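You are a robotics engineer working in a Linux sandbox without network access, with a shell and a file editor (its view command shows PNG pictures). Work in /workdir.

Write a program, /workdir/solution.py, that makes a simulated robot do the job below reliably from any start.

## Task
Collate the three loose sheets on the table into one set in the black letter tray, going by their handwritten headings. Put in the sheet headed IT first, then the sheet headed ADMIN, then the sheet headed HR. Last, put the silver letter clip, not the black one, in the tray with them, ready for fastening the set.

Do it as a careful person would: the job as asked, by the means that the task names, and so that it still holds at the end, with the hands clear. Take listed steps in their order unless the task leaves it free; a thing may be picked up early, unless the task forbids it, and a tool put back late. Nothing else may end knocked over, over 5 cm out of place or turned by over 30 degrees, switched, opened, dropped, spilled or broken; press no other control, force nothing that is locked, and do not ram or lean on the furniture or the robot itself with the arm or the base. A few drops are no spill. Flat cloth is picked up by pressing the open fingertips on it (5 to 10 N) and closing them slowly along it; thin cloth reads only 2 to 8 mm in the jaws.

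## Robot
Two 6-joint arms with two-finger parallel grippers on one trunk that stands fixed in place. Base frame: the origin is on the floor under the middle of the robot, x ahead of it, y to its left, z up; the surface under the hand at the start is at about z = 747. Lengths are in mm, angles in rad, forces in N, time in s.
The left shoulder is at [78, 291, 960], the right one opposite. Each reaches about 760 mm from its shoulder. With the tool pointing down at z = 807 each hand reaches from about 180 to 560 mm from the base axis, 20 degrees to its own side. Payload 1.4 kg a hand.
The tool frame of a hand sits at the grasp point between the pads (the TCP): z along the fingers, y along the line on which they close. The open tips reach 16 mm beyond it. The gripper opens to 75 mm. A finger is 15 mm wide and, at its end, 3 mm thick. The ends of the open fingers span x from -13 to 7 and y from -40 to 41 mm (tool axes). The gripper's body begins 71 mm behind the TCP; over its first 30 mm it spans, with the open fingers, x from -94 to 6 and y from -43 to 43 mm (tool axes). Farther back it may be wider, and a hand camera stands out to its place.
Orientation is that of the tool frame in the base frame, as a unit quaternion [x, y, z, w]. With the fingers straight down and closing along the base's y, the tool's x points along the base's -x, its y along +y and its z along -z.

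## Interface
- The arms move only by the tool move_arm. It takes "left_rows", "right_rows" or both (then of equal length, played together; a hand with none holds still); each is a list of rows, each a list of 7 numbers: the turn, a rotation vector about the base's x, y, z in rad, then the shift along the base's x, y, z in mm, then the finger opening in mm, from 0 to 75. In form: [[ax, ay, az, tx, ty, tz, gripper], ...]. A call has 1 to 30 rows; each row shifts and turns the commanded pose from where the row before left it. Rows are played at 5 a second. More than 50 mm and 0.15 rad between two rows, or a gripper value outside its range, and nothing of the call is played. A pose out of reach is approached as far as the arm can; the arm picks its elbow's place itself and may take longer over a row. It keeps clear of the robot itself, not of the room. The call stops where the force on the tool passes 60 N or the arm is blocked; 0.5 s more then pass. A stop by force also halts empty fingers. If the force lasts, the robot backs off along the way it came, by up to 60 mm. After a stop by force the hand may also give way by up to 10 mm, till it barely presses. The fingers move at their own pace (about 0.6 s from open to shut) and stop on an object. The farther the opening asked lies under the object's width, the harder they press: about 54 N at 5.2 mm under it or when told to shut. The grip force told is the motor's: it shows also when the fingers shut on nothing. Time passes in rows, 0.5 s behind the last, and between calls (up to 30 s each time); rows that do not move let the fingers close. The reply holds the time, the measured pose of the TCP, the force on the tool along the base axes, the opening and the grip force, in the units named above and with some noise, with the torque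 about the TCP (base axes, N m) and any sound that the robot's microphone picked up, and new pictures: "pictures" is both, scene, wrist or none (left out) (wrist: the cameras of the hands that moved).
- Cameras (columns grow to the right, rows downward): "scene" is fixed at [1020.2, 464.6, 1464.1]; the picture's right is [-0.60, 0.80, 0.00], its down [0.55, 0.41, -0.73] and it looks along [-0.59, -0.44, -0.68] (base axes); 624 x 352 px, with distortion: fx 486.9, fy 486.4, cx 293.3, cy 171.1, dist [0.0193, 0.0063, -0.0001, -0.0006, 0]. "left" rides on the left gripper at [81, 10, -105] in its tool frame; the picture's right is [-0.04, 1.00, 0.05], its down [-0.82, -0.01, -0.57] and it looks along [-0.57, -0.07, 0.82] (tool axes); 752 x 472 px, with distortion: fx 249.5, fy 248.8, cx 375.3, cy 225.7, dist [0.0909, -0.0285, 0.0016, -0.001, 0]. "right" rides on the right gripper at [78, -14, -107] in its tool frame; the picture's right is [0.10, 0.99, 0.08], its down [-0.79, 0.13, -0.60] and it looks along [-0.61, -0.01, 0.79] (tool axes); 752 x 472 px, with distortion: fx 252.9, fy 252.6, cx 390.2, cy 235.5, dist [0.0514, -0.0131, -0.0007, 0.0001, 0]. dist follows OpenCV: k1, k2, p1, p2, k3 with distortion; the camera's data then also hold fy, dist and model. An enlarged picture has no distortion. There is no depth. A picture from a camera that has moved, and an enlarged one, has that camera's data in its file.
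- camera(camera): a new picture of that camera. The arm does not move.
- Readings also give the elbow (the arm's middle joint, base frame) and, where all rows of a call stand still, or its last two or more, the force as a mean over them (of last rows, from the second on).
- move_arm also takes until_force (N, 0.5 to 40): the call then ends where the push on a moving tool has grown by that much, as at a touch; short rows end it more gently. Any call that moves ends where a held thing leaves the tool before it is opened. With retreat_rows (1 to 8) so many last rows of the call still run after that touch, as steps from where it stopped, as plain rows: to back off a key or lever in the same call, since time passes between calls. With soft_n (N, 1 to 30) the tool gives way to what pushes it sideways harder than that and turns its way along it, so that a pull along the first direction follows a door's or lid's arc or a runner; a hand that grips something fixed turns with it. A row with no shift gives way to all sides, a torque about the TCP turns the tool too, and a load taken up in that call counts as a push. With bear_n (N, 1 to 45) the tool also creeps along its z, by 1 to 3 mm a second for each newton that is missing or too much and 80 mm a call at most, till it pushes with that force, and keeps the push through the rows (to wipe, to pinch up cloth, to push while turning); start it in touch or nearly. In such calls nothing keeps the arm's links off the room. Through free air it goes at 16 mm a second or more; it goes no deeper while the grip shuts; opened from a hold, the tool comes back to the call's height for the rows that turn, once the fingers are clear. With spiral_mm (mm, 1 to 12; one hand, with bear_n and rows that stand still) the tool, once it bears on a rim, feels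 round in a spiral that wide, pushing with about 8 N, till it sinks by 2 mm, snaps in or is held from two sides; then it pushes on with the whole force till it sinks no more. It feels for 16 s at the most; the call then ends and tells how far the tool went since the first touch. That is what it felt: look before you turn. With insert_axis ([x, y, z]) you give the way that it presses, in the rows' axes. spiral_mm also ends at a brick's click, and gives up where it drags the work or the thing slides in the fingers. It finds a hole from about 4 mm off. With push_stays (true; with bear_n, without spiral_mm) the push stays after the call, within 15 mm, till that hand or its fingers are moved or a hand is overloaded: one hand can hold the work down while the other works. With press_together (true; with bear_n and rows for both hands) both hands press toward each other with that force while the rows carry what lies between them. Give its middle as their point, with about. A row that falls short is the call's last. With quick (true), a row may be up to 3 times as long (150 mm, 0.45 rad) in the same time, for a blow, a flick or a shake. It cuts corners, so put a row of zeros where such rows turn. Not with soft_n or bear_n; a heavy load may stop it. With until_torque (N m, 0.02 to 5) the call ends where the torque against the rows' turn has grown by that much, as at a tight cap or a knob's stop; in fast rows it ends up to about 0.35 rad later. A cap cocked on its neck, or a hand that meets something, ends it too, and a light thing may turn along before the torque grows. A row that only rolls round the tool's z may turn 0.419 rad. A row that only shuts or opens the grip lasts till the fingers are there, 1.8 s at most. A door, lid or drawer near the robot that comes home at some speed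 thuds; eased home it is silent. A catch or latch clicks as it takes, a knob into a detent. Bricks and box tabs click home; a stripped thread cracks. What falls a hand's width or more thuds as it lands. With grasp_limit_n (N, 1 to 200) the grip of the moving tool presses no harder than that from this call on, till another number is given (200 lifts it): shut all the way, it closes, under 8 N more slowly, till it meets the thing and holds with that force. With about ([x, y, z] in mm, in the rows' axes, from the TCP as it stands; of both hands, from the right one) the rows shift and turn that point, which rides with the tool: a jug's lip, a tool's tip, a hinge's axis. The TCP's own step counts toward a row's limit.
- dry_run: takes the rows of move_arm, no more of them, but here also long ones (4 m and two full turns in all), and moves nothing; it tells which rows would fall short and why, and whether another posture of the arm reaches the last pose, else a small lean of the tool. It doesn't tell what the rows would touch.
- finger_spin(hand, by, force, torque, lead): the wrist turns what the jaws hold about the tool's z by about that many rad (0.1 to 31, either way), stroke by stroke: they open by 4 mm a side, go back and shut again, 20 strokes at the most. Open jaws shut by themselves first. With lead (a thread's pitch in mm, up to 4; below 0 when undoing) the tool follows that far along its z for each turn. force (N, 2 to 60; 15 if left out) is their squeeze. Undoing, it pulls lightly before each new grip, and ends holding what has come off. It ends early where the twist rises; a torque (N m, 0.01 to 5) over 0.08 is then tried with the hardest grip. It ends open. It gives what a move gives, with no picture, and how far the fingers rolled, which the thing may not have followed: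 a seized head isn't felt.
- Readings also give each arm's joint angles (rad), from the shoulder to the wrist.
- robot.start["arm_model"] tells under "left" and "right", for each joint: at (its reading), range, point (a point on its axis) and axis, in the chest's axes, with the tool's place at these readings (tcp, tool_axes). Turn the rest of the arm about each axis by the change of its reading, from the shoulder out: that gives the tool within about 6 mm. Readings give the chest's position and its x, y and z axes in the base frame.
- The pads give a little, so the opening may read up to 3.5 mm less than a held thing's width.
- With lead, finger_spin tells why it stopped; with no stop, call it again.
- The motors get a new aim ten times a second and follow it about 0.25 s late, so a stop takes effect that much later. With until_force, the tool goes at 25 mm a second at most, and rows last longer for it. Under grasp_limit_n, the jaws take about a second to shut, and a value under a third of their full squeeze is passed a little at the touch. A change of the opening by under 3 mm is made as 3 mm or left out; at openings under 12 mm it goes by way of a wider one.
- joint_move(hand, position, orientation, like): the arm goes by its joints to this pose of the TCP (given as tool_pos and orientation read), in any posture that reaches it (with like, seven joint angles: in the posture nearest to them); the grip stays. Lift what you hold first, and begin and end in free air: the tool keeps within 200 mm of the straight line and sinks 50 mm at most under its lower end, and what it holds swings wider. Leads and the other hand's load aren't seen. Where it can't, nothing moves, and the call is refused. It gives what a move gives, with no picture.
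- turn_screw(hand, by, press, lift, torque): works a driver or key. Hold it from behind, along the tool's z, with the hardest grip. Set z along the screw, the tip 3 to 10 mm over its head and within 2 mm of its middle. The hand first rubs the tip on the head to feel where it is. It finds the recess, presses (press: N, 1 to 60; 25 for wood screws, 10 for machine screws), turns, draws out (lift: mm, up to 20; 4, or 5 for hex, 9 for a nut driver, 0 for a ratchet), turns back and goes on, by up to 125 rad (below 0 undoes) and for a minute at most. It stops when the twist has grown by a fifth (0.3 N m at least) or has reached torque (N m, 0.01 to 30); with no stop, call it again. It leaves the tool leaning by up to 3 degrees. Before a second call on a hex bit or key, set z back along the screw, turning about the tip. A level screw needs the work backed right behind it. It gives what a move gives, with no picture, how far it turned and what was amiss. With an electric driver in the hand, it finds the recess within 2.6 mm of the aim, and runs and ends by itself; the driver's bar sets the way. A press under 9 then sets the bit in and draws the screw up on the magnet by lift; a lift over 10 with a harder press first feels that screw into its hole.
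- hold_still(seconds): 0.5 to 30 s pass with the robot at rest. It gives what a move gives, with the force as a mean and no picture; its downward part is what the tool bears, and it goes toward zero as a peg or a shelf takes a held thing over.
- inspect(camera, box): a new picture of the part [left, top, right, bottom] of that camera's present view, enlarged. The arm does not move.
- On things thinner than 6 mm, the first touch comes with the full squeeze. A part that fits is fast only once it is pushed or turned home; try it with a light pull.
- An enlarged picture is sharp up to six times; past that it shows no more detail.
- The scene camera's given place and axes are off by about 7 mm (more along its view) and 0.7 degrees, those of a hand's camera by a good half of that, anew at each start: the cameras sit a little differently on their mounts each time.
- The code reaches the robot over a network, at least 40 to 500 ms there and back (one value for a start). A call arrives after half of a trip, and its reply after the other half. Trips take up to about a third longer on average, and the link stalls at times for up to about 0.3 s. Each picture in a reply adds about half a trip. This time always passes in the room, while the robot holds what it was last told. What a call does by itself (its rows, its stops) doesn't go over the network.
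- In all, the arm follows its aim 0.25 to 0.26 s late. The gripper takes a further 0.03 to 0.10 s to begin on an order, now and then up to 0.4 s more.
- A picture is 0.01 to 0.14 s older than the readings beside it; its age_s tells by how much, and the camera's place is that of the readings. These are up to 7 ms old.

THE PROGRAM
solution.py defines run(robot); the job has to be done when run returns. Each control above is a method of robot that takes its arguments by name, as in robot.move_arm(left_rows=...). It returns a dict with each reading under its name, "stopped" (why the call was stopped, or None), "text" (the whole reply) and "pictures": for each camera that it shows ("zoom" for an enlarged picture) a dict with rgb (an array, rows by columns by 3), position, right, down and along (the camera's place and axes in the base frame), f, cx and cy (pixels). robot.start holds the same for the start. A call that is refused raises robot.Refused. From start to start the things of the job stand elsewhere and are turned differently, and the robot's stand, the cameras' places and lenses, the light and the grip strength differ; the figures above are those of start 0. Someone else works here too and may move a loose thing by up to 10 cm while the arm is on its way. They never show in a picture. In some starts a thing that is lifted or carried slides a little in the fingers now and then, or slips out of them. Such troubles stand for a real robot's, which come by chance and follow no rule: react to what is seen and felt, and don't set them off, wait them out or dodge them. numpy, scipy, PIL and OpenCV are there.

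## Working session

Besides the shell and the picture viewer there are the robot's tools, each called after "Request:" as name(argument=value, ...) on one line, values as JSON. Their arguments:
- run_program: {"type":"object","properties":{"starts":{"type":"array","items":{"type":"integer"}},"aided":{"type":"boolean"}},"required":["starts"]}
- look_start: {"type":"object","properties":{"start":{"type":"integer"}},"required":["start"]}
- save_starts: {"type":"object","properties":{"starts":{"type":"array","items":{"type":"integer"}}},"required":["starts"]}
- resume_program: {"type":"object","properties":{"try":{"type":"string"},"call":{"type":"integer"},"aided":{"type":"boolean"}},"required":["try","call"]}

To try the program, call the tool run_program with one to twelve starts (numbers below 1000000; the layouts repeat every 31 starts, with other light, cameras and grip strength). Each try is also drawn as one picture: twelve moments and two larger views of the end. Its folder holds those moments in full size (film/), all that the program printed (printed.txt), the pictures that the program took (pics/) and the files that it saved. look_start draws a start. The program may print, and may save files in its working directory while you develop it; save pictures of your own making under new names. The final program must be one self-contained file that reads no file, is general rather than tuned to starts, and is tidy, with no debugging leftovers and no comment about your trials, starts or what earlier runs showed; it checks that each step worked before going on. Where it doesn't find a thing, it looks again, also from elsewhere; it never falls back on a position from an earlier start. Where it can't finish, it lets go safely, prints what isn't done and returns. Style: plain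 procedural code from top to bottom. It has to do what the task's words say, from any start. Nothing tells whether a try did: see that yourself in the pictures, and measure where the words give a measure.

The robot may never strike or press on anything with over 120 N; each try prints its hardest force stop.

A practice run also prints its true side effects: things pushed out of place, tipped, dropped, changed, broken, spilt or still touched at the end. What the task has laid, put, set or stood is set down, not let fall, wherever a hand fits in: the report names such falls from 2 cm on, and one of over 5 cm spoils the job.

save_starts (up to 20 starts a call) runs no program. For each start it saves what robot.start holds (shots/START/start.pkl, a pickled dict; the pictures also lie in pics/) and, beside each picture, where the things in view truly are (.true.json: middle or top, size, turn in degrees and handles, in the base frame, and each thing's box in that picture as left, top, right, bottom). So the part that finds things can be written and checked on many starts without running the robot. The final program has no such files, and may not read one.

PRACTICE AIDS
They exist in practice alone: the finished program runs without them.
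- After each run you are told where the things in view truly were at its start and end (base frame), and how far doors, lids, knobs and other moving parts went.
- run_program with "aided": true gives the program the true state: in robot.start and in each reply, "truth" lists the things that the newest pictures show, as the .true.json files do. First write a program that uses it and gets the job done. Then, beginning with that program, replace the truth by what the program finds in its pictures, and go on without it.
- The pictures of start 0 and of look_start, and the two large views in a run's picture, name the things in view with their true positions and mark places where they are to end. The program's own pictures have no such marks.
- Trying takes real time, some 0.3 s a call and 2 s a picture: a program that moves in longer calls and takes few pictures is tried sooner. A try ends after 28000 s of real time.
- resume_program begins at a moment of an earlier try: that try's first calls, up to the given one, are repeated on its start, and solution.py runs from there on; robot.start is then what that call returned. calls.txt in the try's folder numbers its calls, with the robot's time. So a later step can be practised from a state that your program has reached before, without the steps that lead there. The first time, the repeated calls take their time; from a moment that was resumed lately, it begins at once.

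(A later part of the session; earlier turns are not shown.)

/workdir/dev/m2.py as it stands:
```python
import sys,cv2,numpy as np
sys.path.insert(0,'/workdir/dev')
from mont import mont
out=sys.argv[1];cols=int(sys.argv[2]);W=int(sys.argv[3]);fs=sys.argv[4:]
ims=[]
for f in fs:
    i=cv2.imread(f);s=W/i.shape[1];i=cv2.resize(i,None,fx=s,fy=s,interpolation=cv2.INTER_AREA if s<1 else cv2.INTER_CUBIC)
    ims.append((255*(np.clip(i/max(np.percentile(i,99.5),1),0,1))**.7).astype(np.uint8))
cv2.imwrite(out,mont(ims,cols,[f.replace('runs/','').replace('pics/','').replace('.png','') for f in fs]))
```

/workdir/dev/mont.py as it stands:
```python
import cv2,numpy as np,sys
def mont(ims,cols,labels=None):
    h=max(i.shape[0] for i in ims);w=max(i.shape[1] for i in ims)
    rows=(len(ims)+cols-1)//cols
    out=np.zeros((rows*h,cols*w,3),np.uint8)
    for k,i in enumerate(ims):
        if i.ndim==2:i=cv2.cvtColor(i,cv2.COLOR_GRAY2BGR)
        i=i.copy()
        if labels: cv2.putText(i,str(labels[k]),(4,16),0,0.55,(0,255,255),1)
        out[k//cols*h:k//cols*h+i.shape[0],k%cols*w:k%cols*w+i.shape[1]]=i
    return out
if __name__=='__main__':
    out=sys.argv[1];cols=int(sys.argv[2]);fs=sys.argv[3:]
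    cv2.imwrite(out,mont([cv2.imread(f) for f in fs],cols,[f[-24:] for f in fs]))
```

View /workdir/v/a.png

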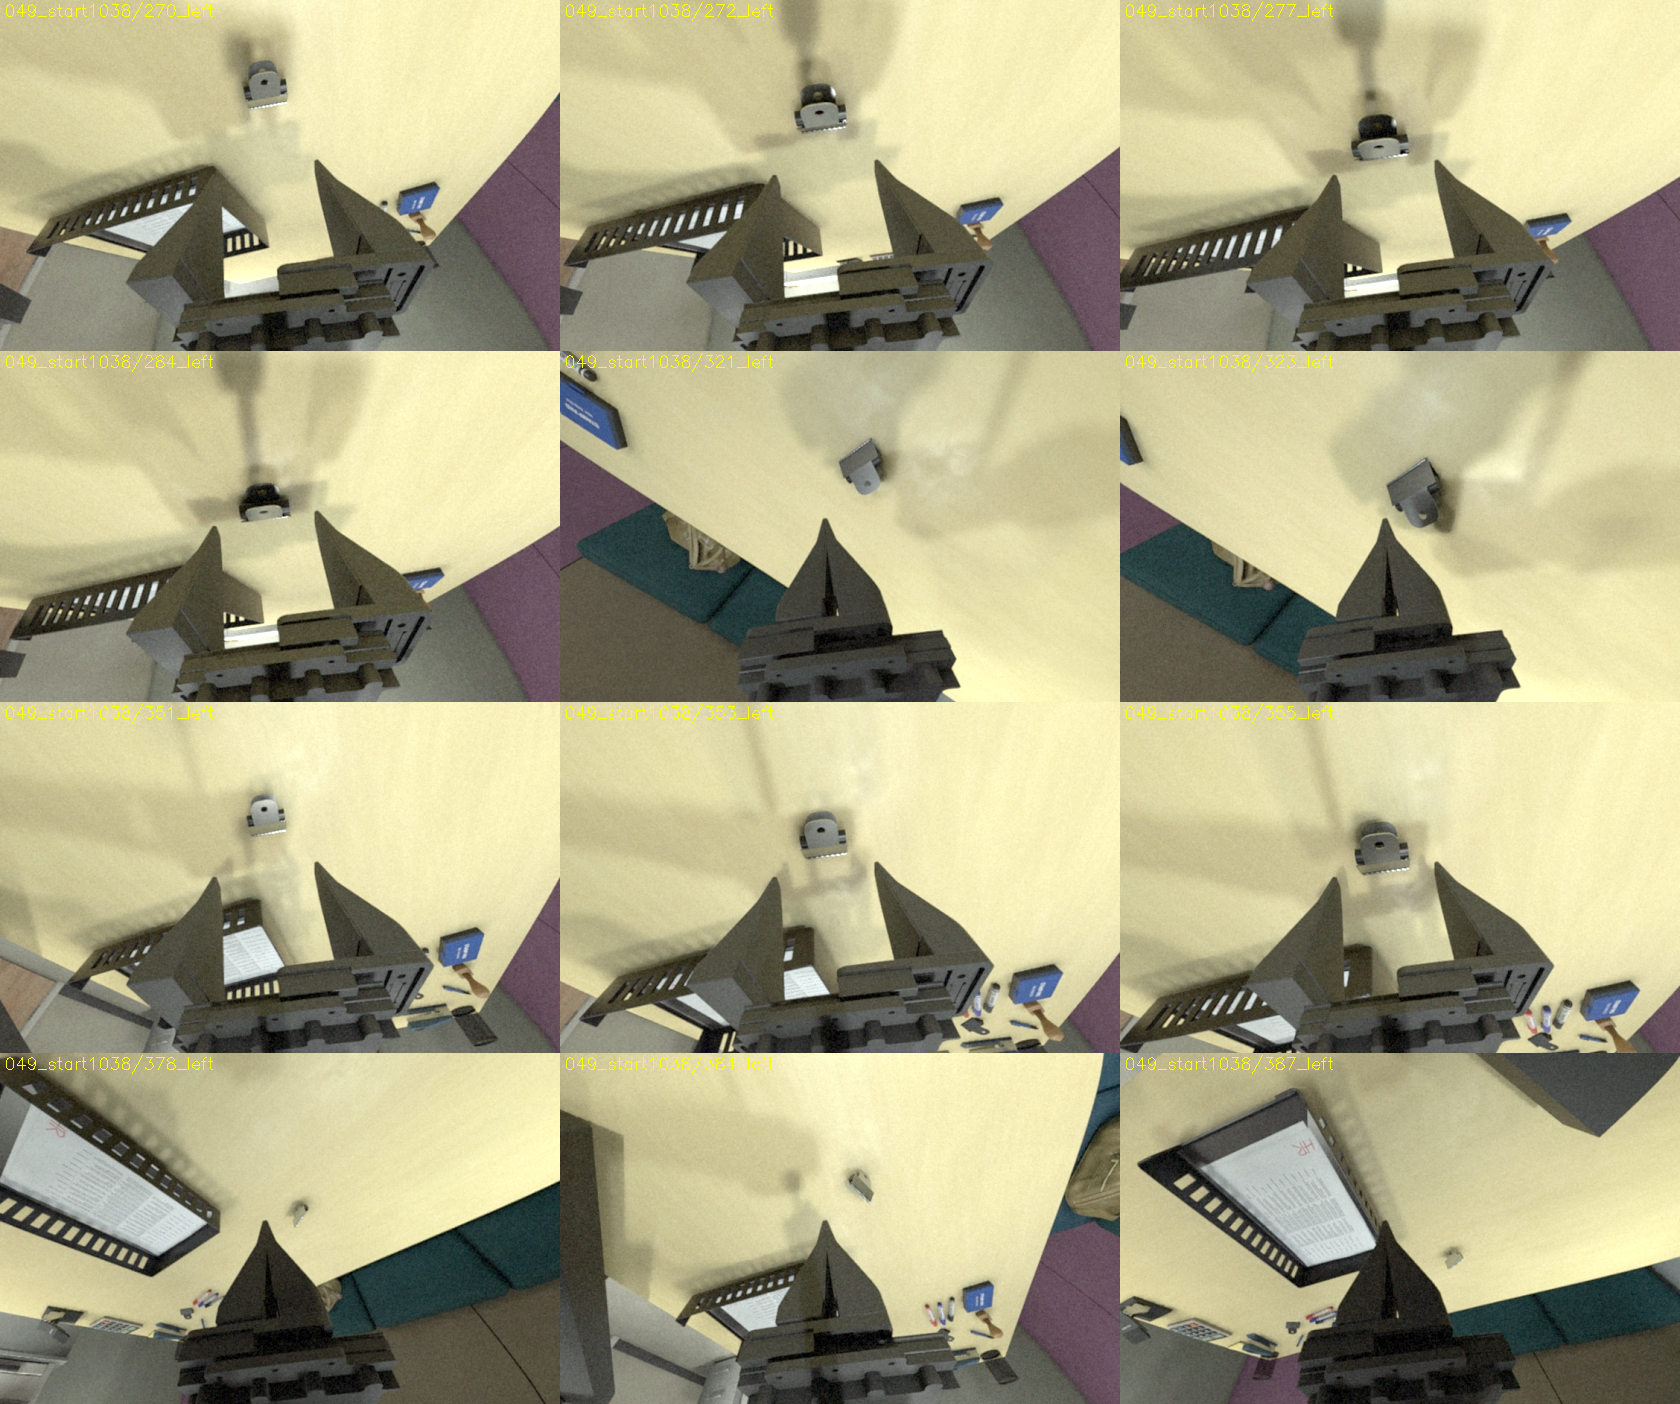

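```bash
cd /workdir && ls runs/049_start1030/pics/*.png | xargs -n1 basename | tail -32 | tr '\n' ' '; echo; grep -v move_arm runs/049_start1030/calls.txt | tail -32 | tr '\n' ';'; P=runs/049_start1030/pics; python dev/m2.py v/a.png 4 440 $(ls $P/*.png | tail -24)
```

```text
186_scene.png 187_right.png 206_scene.png 207_right.png 209_scene.png 210_right.png 222_scene.png 232_scene.png 233_right.png 236_scene.png 237_left.png 239_left.png 241_left.png 243_left.png 257_scene.png 279_scene.png 280_left.png 282_scene.png 283_left.png 325_scene.png 326_left.png 328_left.png 330_left.png 332_left.png 340_scene.png 341_left.png 343_left.png 345_left.png 347_left.png 361_scene.png 381_scene.png 382_left.png 
162 308.8 s camera;163 308.9 s camera;181 331.8 s camera;182 333.1 s camera;184 341.7 s camera;185 341.9 s camera;196 361.1 s camera;205 384.8 s camera;206 384.9 s camera;209 389.2 s camera;210 389.4 s camera;212 394.9 s camera;214 402.2 s camera;216 407.7 s camera;229 421.4 s camera;250 445.1 s camera;251 445.2 s camera;253 449.5 s camera;254 449.6 s camera;295 493.0 s camera;296 493.1 s camera;298 500.5 s camera;300 507.3 s camera;302 511.6 s camera;309 523.9 s camera;310 524.0 s camera;312 532.3 s camera;314 537.9 s camera;316 541.5 s camera;329 554.8 s camera;349 578.5 s camera;350 578.6 s camera;
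```

View /workdir/v/a.png

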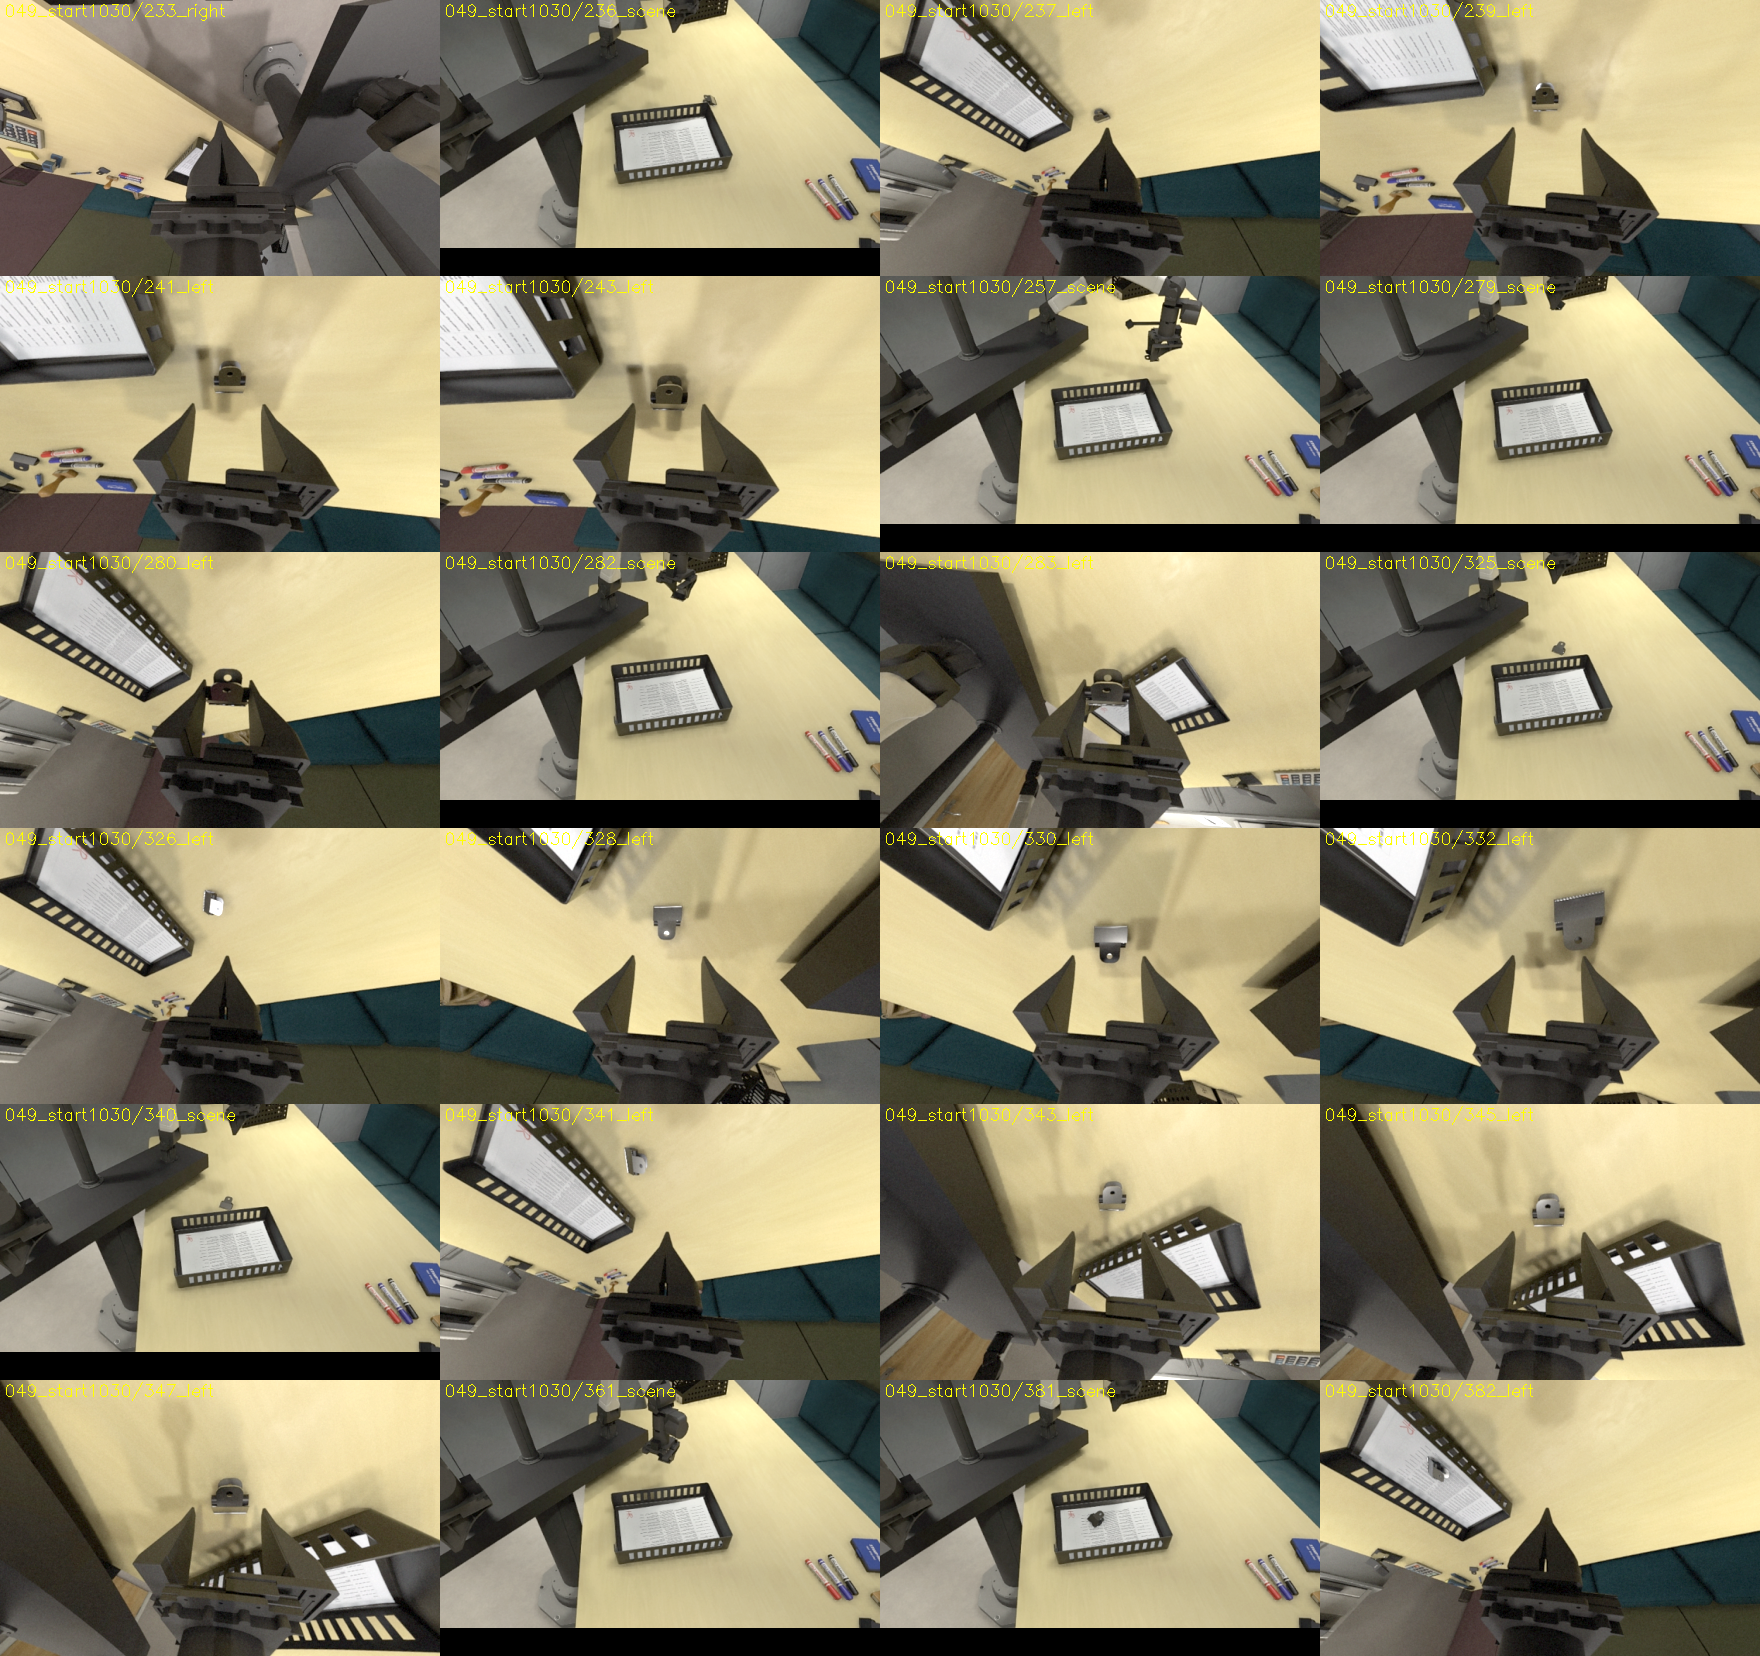

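```bash
cd /workdir && sed -n 228,251p runs/049_start1030/calls.txt | tr '\n' ';'; cat > solution.py <<'EOF'
import numpy as np
def show(robot, tag):
    r = robot.camera(camera='left'); T = r['truth'] + robot.camera(camera='scene')['truth']
    robot.inspect(camera='left', box=[280, 150, 500, 330])
    print(tag, r['left_tool_pos'], r['left_width'], r['left_finger_force'], r['left_force'], [(d['name'], d['centre'], d.get('yaw')) for d in T if 'clip' in d['name'] and d['centre'][0] < 900][:2])
    return r
def run(robot):
    r = show(robot, 'start'); w = r['left_width'] + 16
    q = robot.move_arm(left_rows=[[0]*6+[w]]*3); print(q['stopped']); show(robot, 'open')
    q = robot.move_arm(left_rows=[[0]*5+[10, w]]*5); print(q['stopped']); show(robot, 'up')
    q = robot.move_arm(left_rows=[[0]*5+[0, 75]]*3); print(q['stopped']); show(robot, 'wide')
EOF
```

```text
228 421.4 s move_arm;229 421.4 s camera;230 425.3 s move_arm;231 427.1 s move_arm;232 427.8 s move_arm;233 428.6 s move_arm;234 429.3 s move_arm;235 430.1 s move_arm;236 430.8 s move_arm;237 431.6 s move_arm;238 432.3 s move_arm;239 433.1 s move_arm;240 433.9 s move_arm;241 434.7 s move_arm;242 435.5 s move_arm;243 436.2 s move_arm;244 437.0 s move_arm;245 437.7 s move_arm;246 439.1 s move_arm;247 440.8 s move_arm;248 442.4 s move_arm;249 445.0 s move_arm;250 445.1 s camera;251 445.2 s camera;
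```

Request:
resume_program(try="049_start1030", call=245, aided=true)

```text
start 1030: the program crashed; ended at 438 s after 3 calls; force stops 0; side effects: letter clip is still touched; letter clip jaw is still touched; hr is still touched; picture: runs/050_start1030/film.png
truly, at the start (base frame, mm): document middle [289.0, 273.0, 755.0], its own corners [[108.0, 287.0, 757.0], [216.0, 107.0, 757.0], [471.0, 259.0, 755.0], [363.0, 439.0, 761.0]], 100% lying open; tray top [506.0, 110.0, 759.0], turned -43.0 degrees; document middle [716.0, -60.0, 756.0], its own corners [[565.0, -161.0, 756.0], [761.0, -236.0, 755.0], [867.0, 41.0, 756.0], [671.0, 116.0, 761.0]], 100% lying open; document middle [772.0, -16.0, 755.0], its own corners [[608.0, -95.0, 755.0], [791.0, -197.0, 757.0], [936.0, 62.0, 758.0], [753.0, 164.0, 759.0]], 100% lying open; letter clip middle [499.0, 402.0, 763.0], turned 132.0 degrees; silver clip jaw middle [504.0, 407.0, 768.0], turned to -0.0 degrees (shut 0.0, open 30.0); letter tray middle [506.0, 110.0, 788.0], turned -43.0 degrees
truly, at the end (base frame, mm): document middle [516.0, 102.0, 760.0], its own corners [[341.0, 55.0, 760.0], [502.0, -79.0, 760.0], [692.0, 150.0, 759.0], [530.0, 283.0, 769.0]], 100% lying open; tray top [509.0, 107.0, 759.0], turned -43.0 degrees; document middle [510.0, 103.0, 760.0], its own corners [[333.0, 63.0, 761.0], [489.0, -77.0, 759.0], [688.0, 144.0, 759.0], [532.0, 283.0, 769.0]], 100% lying open; document middle [520.0, 113.0, 761.0], its own corners [[341.0, 77.0, 761.0], [493.0, -67.0, 762.0], [698.0, 148.0, 762.0], [546.0, 292.0, 772.0]], 100% lying open; letter clip middle [472.0, 101.0, 769.0], turned 91.0 degrees; silver clip jaw middle [479.0, 101.0, 773.0], turned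 to -0.0 degrees (shut 0.0, open 30.0); letter tray middle [509.0, 107.0, 788.0], turned -43.0 degrees
truly, parts that move: silver clip jaw turns from 0 (shut) to 30 (open) degrees: -0 at the start, -0 to -0 on the way, -0 at the end; punch lever turns from 0 (shut) to 30 (open) degrees: -0 at the start, -0 to -0 on the way, -0 at the end
Traceback (most recent call last):
  File "solution.py", line 8, in run
    r = show(robot, 'start'); w = r['left_width'] + 16
  File "solution.py", line 5, in show
    print(tag, r['left_tool_pos'], r['left_width'], r['left_finger_force'], r['left_force'], [(d['name'], d['centre'], d.get('yaw')) for d in T if 'clip' in d['name'] and d['centre'][0] < 900][:2])
               ~^^^^^^^^^^^^^^^^^
KeyError: 'left_tool_pos'
```

```bash
cd /workdir && cat > solution.py <<'EOF'
import numpy as np
def show(robot, tag, q):
    r = robot.camera(camera='left'); T = r['truth'] + robot.camera(camera='scene')['truth']
    robot.inspect(camera='left', box=[280, 150, 500, 330])
    print(tag, q['stopped'], q['left_tool_pos'], q['left_width'], q['left_finger_force'], q['left_force'], [(d['name'], d['centre'], d.get('yaw')) for d in T if 'clip' in d['name'] and d['centre'][0] < 900][:2])
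def run(robot):
    show(robot, 'start', robot.start); w = robot.start['left_width'] + 16
    show(robot, 'open', robot.move_arm(left_rows=[[0]*6+[w]]*3))
    show(robot, 'up', robot.move_arm(left_rows=[[0]*5+[10, w]]*5))
    show(robot, 'up', robot.move_arm(left_rows=[[0]*5+[22, w]]*5))
    show(robot, 'wide', robot.move_arm(left_rows=[[0]*5+[0, 75]]*3))
EOF
```

```text
(no output)
```

Request:
resume_program(try="049_start1030", call=245, aided=true)

```text
start 1030: the program ran to its end; ended at 445 s after 19 calls; force stops 0; side effects: letter clip is still touched; letter clip jaw is still touched; picture: runs/051_start1030/film.png
truly, at the start (base frame, mm): document middle [289.0, 273.0, 755.0], its own corners [[108.0, 287.0, 757.0], [216.0, 107.0, 757.0], [471.0, 259.0, 755.0], [363.0, 439.0, 761.0]], 100% lying open; tray top [506.0, 110.0, 759.0], turned -43.0 degrees; document middle [716.0, -60.0, 756.0], its own corners [[565.0, -161.0, 756.0], [761.0, -236.0, 755.0], [867.0, 41.0, 756.0], [671.0, 116.0, 761.0]], 100% lying open; document middle [772.0, -16.0, 755.0], its own corners [[608.0, -95.0, 755.0], [791.0, -197.0, 757.0], [936.0, 62.0, 758.0], [753.0, 164.0, 759.0]], 100% lying open; letter clip middle [499.0, 402.0, 763.0], turned 132.0 degrees; silver clip jaw middle [504.0, 407.0, 768.0], turned to -0.0 degrees (shut 0.0, open 30.0); letter tray middle [506.0, 110.0, 788.0], turned -43.0 degrees
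truly, at the end (base frame, mm): document middle [514.0, 98.0, 760.0], its own corners [[338.0, 54.0, 760.0], [497.0, -83.0, 760.0], [691.0, 142.0, 759.0], [531.0, 278.0, 768.0]], 100% lying open; tray top [509.0, 107.0, 759.0], turned -43.0 degrees; document middle [508.0, 99.0, 760.0], its own corners [[331.0, 60.0, 761.0], [486.0, -81.0, 759.0], [685.0, 139.0, 759.0], [530.0, 280.0, 769.0]], 100% lying open; document middle [516.0, 110.0, 761.0], its own corners [[339.0, 68.0, 761.0], [496.0, -71.0, 762.0], [692.0, 152.0, 762.0], [535.0, 290.0, 773.0]], 100% lying open; letter clip middle [480.0, 110.0, 907.0], turned 92.0 degrees; silver clip jaw middle [487.0, 110.0, 912.0], turned to -0.0 degrees (shut 0.0, open 30.0); letter tray middle [509.0, 107.0, 788.0], turned -43.0 degrees
truly, parts that move: silver clip jaw turns from 0 (shut) to 30 (open) degrees: -0 at the start, -0 to -0 on the way, -0 at the end
start None [466.1, 92.8, 777.8] 48.4 50.0 [-0.7, 1.4, 3.1] [('letter clip', [472.0, 101.0, 769.0], 91.0), ('silver clip jaw', [479.0, 101.0, 773.0], None)]
open None [466.3, 92.9, 778.1] 64.2 0.1 [1.8, -1.5, 3.3] [('letter clip', [472.0, 109.0, 769.0], 91.0), ('silver clip jaw', [479.0, 109.0, 774.0], None)]
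up None [460.1, 95.6, 809.0] 64.4 0.1 [-4.9, 2.4, -2.0] [('letter clip', [467.0, 111.0, 799.0], 91.0), ('silver clip jaw', [474.0, 111.0, 804.0], None)]
up None [476.6, 89.1, 920.5] 64.4 0.0 [-8.9, 5.2, -3.8] [('letter clip', [483.0, 104.0, 910.0], 92.0), ('silver clip jaw', [490.0, 104.0, 915.0], None)]
wide None [473.7, 89.3, 917.7] 75.0 0.1 [0.2, 0.2, -0.5] [('letter clip', [480.0, 110.0, 907.0], 92.0), ('silver clip jaw', [487.0, 110.0, 912.0], None)]
```

```bash
cd /workdir && cp bak/final_c.py solution.py; P=runs/051_start1030/pics; ls $P/*zoom*.png | tail -5; python dev/m2.py v/a.png 3 560 $(ls $P/*zoom*.png | tail -5 | sed -n '1p;2p;5p')
```

```text
runs/051_start1030/pics/286_zoom.png
runs/051_start1030/pics/290_zoom.png
runs/051_start1030/pics/294_zoom.png
runs/051_start1030/pics/298_zoom.png
runs/051_start1030/pics/302_zoom.png
```

View /workdir/v/a.png

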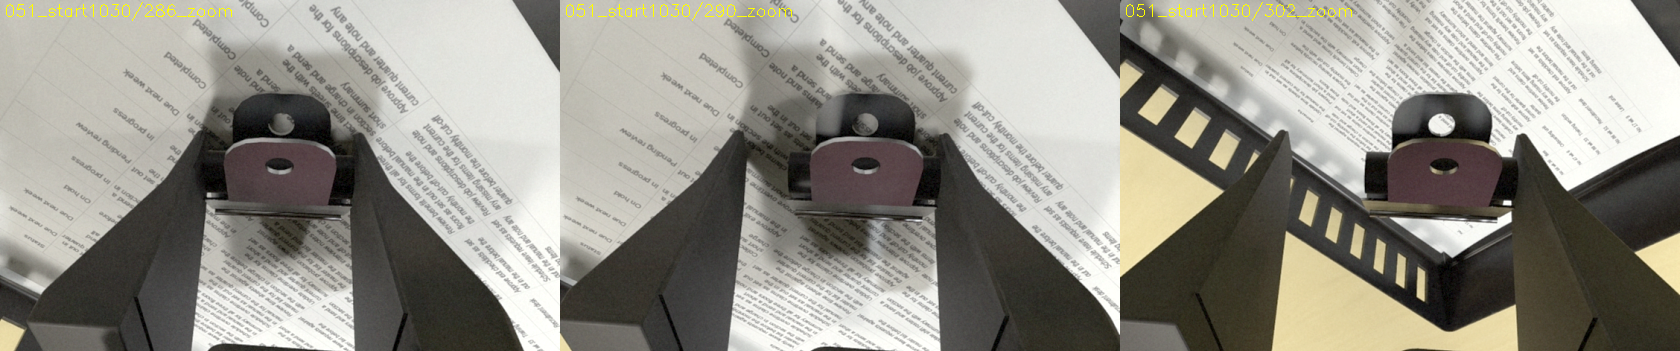

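```bash
cd /workdir && sed -n '254,287p;323,345p' runs/049_start1038/calls.txt | tr '\n' ';'; cat > solution.py <<'EOF'
import numpy as np
def show(robot, tag, q):
    r = robot.camera(camera='left'); T = r['truth']
    robot.inspect(camera='left', box=[250, 150, 470, 330])
    print(tag, q['stopped'], q['left_tool_pos'], q['left_width'], q['left_finger_force'], q['left_force'], [(d['name'], d['centre'], d.get('yaw')) for d in T if 'clip' in d['name'] and d['centre'][0] < 900][:2])
def run(robot):
    show(robot, 'start', robot.start)
    print([d for d in robot.camera(camera='left')['truth'] if 'clip' in d['name']][:1])
    show(robot, 'shut', robot.move_arm(left_rows=[[0]*6+[0]]*3))
    show(robot, 'up', robot.move_arm(left_rows=[[0]*5+[22, 0]]*5))
EOF
```

```text
254 448.8 s camera;255 454.4 s move_arm;256 455.4 s move_arm;257 456.1 s move_arm;258 456.9 s move_arm;259 457.7 s move_arm;260 458.5 s move_arm;261 459.2 s move_arm;262 460.0 s move_arm;263 460.8 s move_arm;264 461.6 s move_arm;265 462.3 s move_arm;266 463.1 s move_arm;267 463.9 s move_arm;268 465.7 s move_arm;269 466.4 s move_arm;270 467.2 s move_arm;271 468.0 s move_arm;272 468.8 s move_arm;273 469.7 s move_arm;274 470.5 s move_arm;275 471.3 s move_arm;276 472.1 s move_arm;277 472.9 s move_arm;278 473.6 s move_arm;279 474.4 s move_arm;280 476.2 s move_arm;281 478.2 s move_arm;282 480.1 s move_arm;283 482.9 s move_arm;284 483.7 s move_arm;285 484.5 s move_arm;286 485.2 s move_arm;287 485.4 s camera;323 540.9 s camera;324 545.6 s move_arm;325 546.4 s move_arm;326 547.2 s move_arm;327 548.0 s move_arm;328 548.8 s move_arm;329 549.6 s move_arm;330 550.3 s move_arm;331 551.1 s move_arm;332 551.9 s move_arm;333 552.7 s move_arm;334 553.4 s move_arm;335 554.2 s move_arm;336 555.6 s move_arm;337 557.8 s move_arm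;338 559.8 s move_arm;339 560.5 s move_arm;340 563.4 s move_arm;341 564.1 s move_arm;342 564.9 s move_arm;343 565.7 s move_arm;344 565.7 s camera;345 566.1 s camera;
```

```bash
cd /workdir; head -3 solution.py; ls runs | tail -3
```

```text
import numpy as np
def show(robot, tag, q):
    r = robot.camera(camera='left'); T = r['truth']
049_start1039
050_start1030
051_start1030
```

Request:
resume_program(try="049_start1038", call=335, aided=true)

```text
start 1038: the program ran to its end; ended at 558 s after 9 calls; force stops 0; side effects: letter clip jaw is still touched; picture: runs/052_start1038/film.png
truly, at the start (base frame, mm): document middle [287.0, 274.0, 741.0], its own corners [[105.0, 281.0, 742.0], [219.0, 105.0, 742.0], [468.0, 267.0, 745.0], [354.0, 443.0, 746.0]], 100% lying open; tray top [509.0, 122.0, 744.0], turned -41.0 degrees; document middle [728.0, -41.0, 741.0], its own corners [[582.0, -148.0, 742.0], [781.0, -215.0, 740.0], [875.0, 67.0, 741.0], [676.0, 133.0, 746.0]], 100% lying open; document middle [780.0, 9.0, 740.0], its own corners [[620.0, -77.0, 740.0], [808.0, -171.0, 742.0], [940.0, 95.0, 743.0], [753.0, 188.0, 744.0]], 100% lying open; letter clip middle [554.0, 477.0, 748.0], turned 35.0 degrees; letter tray middle [509.0, 122.0, 774.0], turned -41.0 degrees; silver clip jaw middle [558.0, 471.0, 753.0], turned to -0.0 degrees (shut 0.0, open 30.0)
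truly, at the end (base frame, mm): document middle [516.0, 111.0, 745.0], its own corners [[338.0, 75.0, 746.0], [492.0, -69.0, 745.0], [694.0, 149.0, 746.0], [542.0, 291.0, 746.0]], 100% lying open; tray top [504.0, 110.0, 744.0], turned -44.0 degrees; document middle [525.0, 120.0, 746.0], its own corners [[346.0, 89.0, 746.0], [495.0, -59.0, 745.0], [704.0, 151.0, 746.0], [555.0, 299.0, 751.0]], 100% lying open; document middle [523.0, 118.0, 747.0], its own corners [[344.0, 85.0, 746.0], [494.0, -62.0, 748.0], [701.0, 150.0, 750.0], [551.0, 297.0, 756.0]], 100% lying open; letter clip middle [475.0, 462.0, 828.0], turned 37.0 degrees; silver clip jaw middle [480.0, 456.0, 833.0], turned to -0.0 degrees (shut 0.0, open 30.0); letter tray middle [504.0, 110.0, 774.0], turned -44.0 degrees
truly, parts that move: silver clip jaw turns from 0 (shut) to 30 (open) degrees: -0 at the start, -0 to -0 on the way, -0 at the end; punch lever turns from 0 (shut) to 30 (open) degrees: -0 at the start, -0 to -0 on the way, -0 at the end
start None [483.8, 465.6, 756.5] 74.6 0.1 [0.0, -1.1, 3.4] [('letter clip', [481.0, 461.0, 748.0], 36.0), ('silver clip jaw', [485.0, 455.0, 753.0], None)]
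[{'name': 'letter clip', 'centre': [481.0, 461.0, 748.0], 'size': [50.0, 50.0, 16.0], 'yaw': 36.0, 'tilt': 0, 'foot_top_z': [740.0, 756.0]}]
shut None [484.0, 466.0, 756.5] 49.2 57.1 [-2.1, -1.2, 2.3] [('letter clip', [483.0, 464.0, 748.0], 37.0), ('silver clip jaw', [488.0, 458.0, 753.0], None)]
up None [476.3, 462.9, 846.5] 48.7 54.8 [-3.1, -1.0, -2.4] [('letter clip', [475.0, 462.0, 828.0], 37.0), ('silver clip jaw', [480.0, 456.0, 833.0], None)]
```

```bash
cd /workdir && cp solution.py dev/d52.py; cp bak/final_c.py solution.py; P=runs/052_start1038/pics; python dev/m2.py v/a.png 3 560 $(ls $P/*zoom*.png | tail -3)
```

```text
(no output)
```

View /workdir/v/a.png

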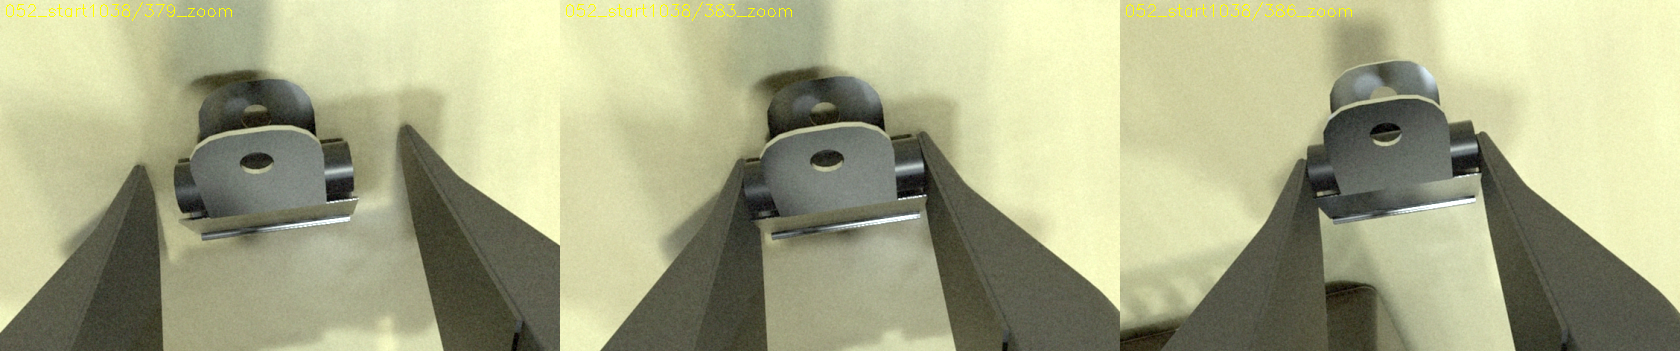

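```bash
cd /workdir && cat > solution.py <<'EOF'
import numpy as np
def show(robot, tag, q):
    T = robot.camera(camera='left')['truth']
    print(tag, q['time'], q['stopped'], q['left_tool_pos'], q['left_width'], q['left_finger_force'], [(d['centre'], d.get('yaw')) for d in T if d['name'] == 'letter clip' and d['centre'][0] < 900][:2])
def run(robot):
    show(robot, 'shut', robot.move_arm(left_rows=[[0]*6+[0]]*3, grasp_limit_n=20))
    show(robot, 'up', robot.move_arm(left_rows=[[0]*5+[22, 0]]*5))
    for _ in range(3): show(robot, 'side', robot.move_arm(left_rows=[[0]*4+[-20, 0, 0]]*5))
EOF
```

```text
(no output)
```

Request:
resume_program(try="049_start1038", call=335, aided=true)

```text
start 1038: the program ran to its end; ended at 564 s after 10 calls; force stops 0; side effects: letter clip is still touched; letter clip jaw is still touched; picture: runs/053_start1038/film.png
truly, at the start (base frame, mm): document middle [287.0, 274.0, 741.0], its own corners [[105.0, 281.0, 742.0], [219.0, 105.0, 742.0], [468.0, 267.0, 745.0], [354.0, 443.0, 746.0]], 100% lying open; tray top [509.0, 122.0, 744.0], turned -41.0 degrees; document middle [728.0, -41.0, 741.0], its own corners [[582.0, -148.0, 742.0], [781.0, -215.0, 740.0], [875.0, 67.0, 741.0], [676.0, 133.0, 746.0]], 100% lying open; document middle [780.0, 9.0, 740.0], its own corners [[620.0, -77.0, 740.0], [808.0, -171.0, 742.0], [940.0, 95.0, 743.0], [753.0, 188.0, 744.0]], 100% lying open; letter clip middle [554.0, 477.0, 748.0], turned 35.0 degrees; letter tray middle [509.0, 122.0, 774.0], turned -41.0 degrees; silver clip jaw middle [558.0, 471.0, 753.0], turned to -0.0 degrees (shut 0.0, open 30.0)
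truly, at the end (base frame, mm): document middle [516.0, 111.0, 745.0], its own corners [[338.0, 75.0, 746.0], [492.0, -69.0, 745.0], [694.0, 149.0, 746.0], [542.0, 291.0, 746.0]], 100% lying open; tray top [504.0, 110.0, 744.0], turned -44.0 degrees; document middle [525.0, 120.0, 746.0], its own corners [[346.0, 89.0, 746.0], [495.0, -59.0, 745.0], [704.0, 151.0, 746.0], [555.0, 299.0, 751.0]], 100% lying open; document middle [523.0, 118.0, 747.0], its own corners [[344.0, 85.0, 746.0], [494.0, -62.0, 748.0], [701.0, 150.0, 750.0], [551.0, 297.0, 756.0]], 100% lying open; letter clip middle [478.0, 169.0, 853.0], turned 37.0 degrees; silver clip jaw middle [483.0, 163.0, 858.0], turned to -0.0 degrees (shut 0.0, open 30.0); letter tray middle [504.0, 110.0, 774.0], turned -44.0 degrees
truly, parts that move: silver clip jaw turns from 0 (shut) to 30 (open) degrees: -0 at the start, -0 to -0 on the way, -0 at the end
shut 557.0 None [484.1, 465.9, 756.5] 49.7 16.9 [([483.0, 464.0, 748.0], 37.0)]
up 558.7 None [476.6, 461.9, 846.1] 49.7 17.0 [([476.0, 461.0, 837.0], 37.0)]
side 560.4 None [478.9, 366.5, 854.5] 49.7 16.8 [([477.0, 368.0, 846.0], 37.0)]
side 562.1 None [479.8, 264.8, 861.1] 49.7 16.7 [([479.0, 268.0, 853.0], 37.0)]
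side 563.8 None [478.5, 165.5, 861.4] 49.7 17.2 [([478.0, 169.0, 853.0], 37.0)]
```

```bash
cd /workdir && cat > solution.py <<'EOF'
import numpy as np
def show(robot, tag, q):
    T = robot.camera(camera='left')['truth']
    print(tag, q['time'], q['stopped'], q['left_tool_pos'], q['left_width'], q['left_finger_force'], [(d['centre'], d.get('yaw')) for d in T if d['name'] == 'letter clip' and d['centre'][0] < 900][:2])
def run(robot):
    show(robot, 'shut', robot.move_arm(left_rows=[[0]*6+[0]]*3, grasp_limit_n=70))
    show(robot, 'up', robot.move_arm(left_rows=[[0]*5+[22, 0]]*5))
    for _ in range(3): show(robot, 'side', robot.move_arm(left_rows=[[0]*4+[-20, 0, 0]]*5))
EOF
```

```text
(no output)
```

Request:
resume_program(try="049_start1038", call=335, aided=true)

```text
start 1038: the program ran to its end; ended at 563 s after 10 calls; force stops 0; side effects: none; picture: runs/054_start1038/film.png
truly, at the start (base frame, mm): document middle [287.0, 274.0, 741.0], its own corners [[105.0, 281.0, 742.0], [219.0, 105.0, 742.0], [468.0, 267.0, 745.0], [354.0, 443.0, 746.0]], 100% lying open; tray top [509.0, 122.0, 744.0], turned -41.0 degrees; document middle [728.0, -41.0, 741.0], its own corners [[582.0, -148.0, 742.0], [781.0, -215.0, 740.0], [875.0, 67.0, 741.0], [676.0, 133.0, 746.0]], 100% lying open; document middle [780.0, 9.0, 740.0], its own corners [[620.0, -77.0, 740.0], [808.0, -171.0, 742.0], [940.0, 95.0, 743.0], [753.0, 188.0, 744.0]], 100% lying open; letter clip middle [554.0, 477.0, 748.0], turned 35.0 degrees; letter tray middle [509.0, 122.0, 774.0], turned -41.0 degrees; silver clip jaw middle [558.0, 471.0, 753.0], turned to -0.0 degrees (shut 0.0, open 30.0)
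truly, at the end (base frame, mm): document middle [516.0, 111.0, 745.0], its own corners [[338.0, 75.0, 746.0], [492.0, -69.0, 745.0], [694.0, 149.0, 746.0], [542.0, 291.0, 746.0]], 100% lying open; tray top [504.0, 110.0, 744.0], turned -44.0 degrees; document middle [525.0, 120.0, 746.0], its own corners [[346.0, 89.0, 746.0], [495.0, -59.0, 745.0], [704.0, 151.0, 746.0], [555.0, 299.0, 751.0]], 100% lying open; document middle [523.0, 118.0, 747.0], its own corners [[344.0, 85.0, 746.0], [494.0, -62.0, 748.0], [701.0, 150.0, 750.0], [551.0, 297.0, 756.0]], 100% lying open; letter clip middle [492.0, 462.0, 748.0], turned 42.0 degrees; letter tray middle [504.0, 110.0, 774.0], turned -44.0 degrees; silver clip jaw middle [497.0, 457.0, 753.0], turned to -0.0 degrees (shut 0.0, open 30.0)
truly, parts that move: silver clip jaw turns from 0 (shut) to 30 (open) degrees: -0 at the start, -0 to -0 on the way, -0 at the end
shut 555.6 None [484.1, 466.0, 756.5] 49.2 56.9 [([484.0, 463.0, 748.0], 38.0)]
up 557.7 stopped in row 5 (left hand): the held thing left the tool; the commanded pose is now the measured one [476.6, 462.4, 833.1] 0.0 41.6 [([492.0, 462.0, 748.0], 42.0)]
side 559.4 None [475.7, 364.8, 830.4] 0.0 41.6 [([492.0, 462.0, 748.0], 42.0)]
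side 561.1 None [477.7, 263.3, 837.5] 0.0 41.2 []
side 562.8 None [476.4, 164.0, 837.4] 0.0 41.5 []
```

```bash
cd /workdir && cat > solution.py <<'EOF'
import numpy as np
def show(robot, tag, q):
    T = robot.camera(camera='left')['truth']
    print(tag, q['time'], q['stopped'], q['left_tool_pos'], q['left_width'], q['left_finger_force'], [(d['centre'], d.get('yaw')) for d in T if d['name'] == 'letter clip' and d['centre'][0] < 900][:2])
def run(robot):
    robot.hold_still(seconds=6)
    show(robot, 'shut', robot.move_arm(left_rows=[[0]*6+[0]]*3))
    for _ in range(6): show(robot, 'up', robot.move_arm(left_rows=[[0]*5+[22, 0]]))
    for _ in range(2): show(robot, 'side', robot.move_arm(left_rows=[[0]*4+[-20, 0, 0]]*5))
EOF
```

```text
(no output)
```

Request:
resume_program(try="049_start1038", call=335, aided=true)

```text
start 1038: the program ran to its end; ended at 571 s after 19 calls; force stops 0; side effects: letter clip jaw is still touched; picture: runs/055_start1038/film.png
truly, at the start (base frame, mm): document middle [287.0, 274.0, 741.0], its own corners [[105.0, 281.0, 742.0], [219.0, 105.0, 742.0], [468.0, 267.0, 745.0], [354.0, 443.0, 746.0]], 100% lying open; tray top [509.0, 122.0, 744.0], turned -41.0 degrees; document middle [728.0, -41.0, 741.0], its own corners [[582.0, -148.0, 742.0], [781.0, -215.0, 740.0], [875.0, 67.0, 741.0], [676.0, 133.0, 746.0]], 100% lying open; document middle [780.0, 9.0, 740.0], its own corners [[620.0, -77.0, 740.0], [808.0, -171.0, 742.0], [940.0, 95.0, 743.0], [753.0, 188.0, 744.0]], 100% lying open; letter clip middle [554.0, 477.0, 748.0], turned 35.0 degrees; letter tray middle [509.0, 122.0, 774.0], turned -41.0 degrees; silver clip jaw middle [558.0, 471.0, 753.0], turned to -0.0 degrees (shut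 0.0, open 30.0)
truly, at the end (base frame, mm): document middle [516.0, 111.0, 745.0], its own corners [[338.0, 75.0, 746.0], [492.0, -69.0, 745.0], [694.0, 149.0, 746.0], [542.0, 291.0, 746.0]], 100% lying open; tray top [504.0, 110.0, 744.0], turned -44.0 degrees; document middle [525.0, 120.0, 746.0], its own corners [[346.0, 89.0, 746.0], [495.0, -59.0, 745.0], [704.0, 151.0, 746.0], [555.0, 299.0, 751.0]], 100% lying open; document middle [523.0, 118.0, 747.0], its own corners [[344.0, 85.0, 746.0], [494.0, -62.0, 748.0], [701.0, 150.0, 750.0], [551.0, 297.0, 756.0]], 100% lying open; letter clip middle [478.0, 269.0, 863.0], turned 36.0 degrees; silver clip jaw middle [482.0, 264.0, 869.0], turned to -0.0 degrees (shut 0.0, open 30.0); letter tray middle [504.0, 110.0, 774.0], turned -44.0 degrees
truly, parts that move: silver clip jaw turns from 0 (shut) to 30 (open) degrees: -0 at the start, -0 to -0 on the way, -0 at the end
shut 562.1 None [484.0, 466.0, 756.5] 49.2 57.1 [([483.0, 464.0, 748.0], 37.0)]
up 563.0 None [472.8, 462.7, 758.9] 49.2 56.9 [([473.0, 461.0, 750.0], 37.0)]
up 563.9 None [476.1, 463.7, 783.9] 50.2 0.5 [([475.0, 461.0, 765.0], 37.0)]
up 564.8 None [475.9, 462.6, 805.4] 48.7 55.0 [([475.0, 461.0, 786.0], 37.0)]
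up 565.7 None [475.8, 463.0, 826.5] 48.7 54.9 [([475.0, 461.0, 808.0], 37.0)]
up 566.9 None [475.8, 462.6, 850.0] 48.7 54.4 [([476.0, 462.0, 832.0], 37.0)]
up 567.8 None [475.9, 463.2, 871.7] 48.7 54.7 [([475.0, 462.0, 853.0], 37.0)]
side 569.5 None [477.7, 367.0, 874.9] 48.7 54.4 [([476.0, 368.0, 857.0], 36.0)]
side 571.1 None [478.4, 267.0, 880.5] 48.7 55.4 [([478.0, 269.0, 863.0], 36.0)]
```

```bash
cd /workdir; sed -n 216,229p runs/049_start1030/calls.txt | tr '\n' ';'; grep -l "clip is not in the fingers" runs/0[34]*/log.txt runs/0[34]*/printed.txt; cat > solution.py <<'EOF'
import numpy as np
LIMIT = 200
def clip(robot):
    T = robot.camera(camera='left')['truth']
    return [(d['centre'], d.get('yaw')) for d in T if d['name'] == 'letter clip' and d['centre'][0] < 900][0]
def run(robot):
    print(robot.start['left_width'], robot.start['left_tool_pos'], clip(robot))
    q = robot.move_arm(left_rows=[[0]*6+[0]]*3, grasp_limit_n=LIMIT); print('shut', q['left_width'], q['left_finger_force'], clip(robot))
    q = robot.move_arm(left_rows=[[0]*5+[22, 0]]*5); print('up', q['left_width'], q['left_tool_pos'], clip(robot))
    q = robot.move_arm(left_rows=[[0]*5+[-11, 0]]*10); print('down', q['left_width'], q['left_tool_pos'], clip(robot))
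    q = robot.move_arm(left_rows=[[0]*6+[65]]*3); print('open', q['left_width'], clip(robot))
    q = robot.move_arm(left_rows=[[0]*5+[10, 65]]*5); print('up', q['left_width'], clip(robot))
EOF
```

```text
216 407.7 s camera;217 411.6 s move_arm;218 412.4 s move_arm;219 413.1 s move_arm;220 413.9 s move_arm;221 414.6 s move_arm;222 415.4 s move_arm;223 416.2 s move_arm;224 416.9 s move_arm;225 417.7 s move_arm;226 418.4 s move_arm;227 419.8 s move_arm;228 421.4 s move_arm;229 421.4 s camera;runs/030_start66/log.txt
runs/030_start74/log.txt
runs/033_start66/log.txt
runs/045_start355/log.txt
runs/049_start1038/printed.txt
```

Request:
resume_program(try="049_start1030", call=226, aided=true)

```text
start 1030: the program ran to its end; ended at 427 s after 11 calls; force stops 0; side effects: letter clip is still touched; letter clip jaw is still touched; picture: runs/056_start1030/film.png
truly, at the start (base frame, mm): document middle [289.0, 273.0, 755.0], its own corners [[108.0, 287.0, 757.0], [216.0, 107.0, 757.0], [471.0, 259.0, 755.0], [363.0, 439.0, 761.0]], 100% lying open; tray top [506.0, 110.0, 759.0], turned -43.0 degrees; document middle [716.0, -60.0, 756.0], its own corners [[565.0, -161.0, 756.0], [761.0, -236.0, 755.0], [867.0, 41.0, 756.0], [671.0, 116.0, 761.0]], 100% lying open; document middle [772.0, -16.0, 755.0], its own corners [[608.0, -95.0, 755.0], [791.0, -197.0, 757.0], [936.0, 62.0, 758.0], [753.0, 164.0, 759.0]], 100% lying open; letter clip middle [499.0, 402.0, 763.0], turned 132.0 degrees; silver clip jaw middle [504.0, 407.0, 768.0], turned to -0.0 degrees (shut 0.0, open 30.0); letter tray middle [506.0, 110.0, 788.0], turned -43.0 degrees
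truly, at the end (base frame, mm): document middle [516.0, 102.0, 760.0], its own corners [[341.0, 55.0, 760.0], [502.0, -79.0, 760.0], [692.0, 150.0, 759.0], [530.0, 283.0, 769.0]], 100% lying open; tray top [509.0, 107.0, 759.0], turned -43.0 degrees; document middle [510.0, 103.0, 760.0], its own corners [[333.0, 63.0, 761.0], [489.0, -77.0, 759.0], [688.0, 144.0, 759.0], [532.0, 283.0, 769.0]], 100% lying open; document middle [520.0, 113.0, 761.0], its own corners [[341.0, 77.0, 761.0], [493.0, -67.0, 762.0], [698.0, 148.0, 762.0], [546.0, 292.0, 772.0]], 100% lying open; letter clip middle [490.0, 403.0, 796.0], turned 131.0 degrees; silver clip jaw middle [496.0, 408.0, 801.0], turned to -0.0 degrees (shut 0.0, open 30.0); letter tray middle [509.0, 107.0, 788.0], turned -43.0 degrees
truly, parts that move: silver clip jaw turns from 0 (shut) to 30 (open) degrees: -0 at the start, -0 to -0 on the way, -0 at the end; punch lever turns from 0 (shut) to 30 (open) degrees: -0 at the start, -0 to -0 on the way, -0 at the end
74.6 [498.0, 398.7, 771.7] ([499.0, 402.0, 763.0], 132.0)
shut 48.4 49.7 ([502.0, 400.0, 763.0], 131.0)
up 48.4 [493.3, 395.3, 866.2] ([497.0, 398.0, 856.0], 131.0)
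down 48.4 [498.7, 397.7, 771.5] ([502.0, 399.0, 763.0], 131.0)
open 65.4 ([497.0, 405.0, 763.0], 131.0)
up 65.4 ([490.0, 403.0, 796.0], 131.0)
```

```bash
cd /workdir && sed -i 's/LIMIT = 200/LIMIT = 20/' solution.py
```

```text
(no output)
```

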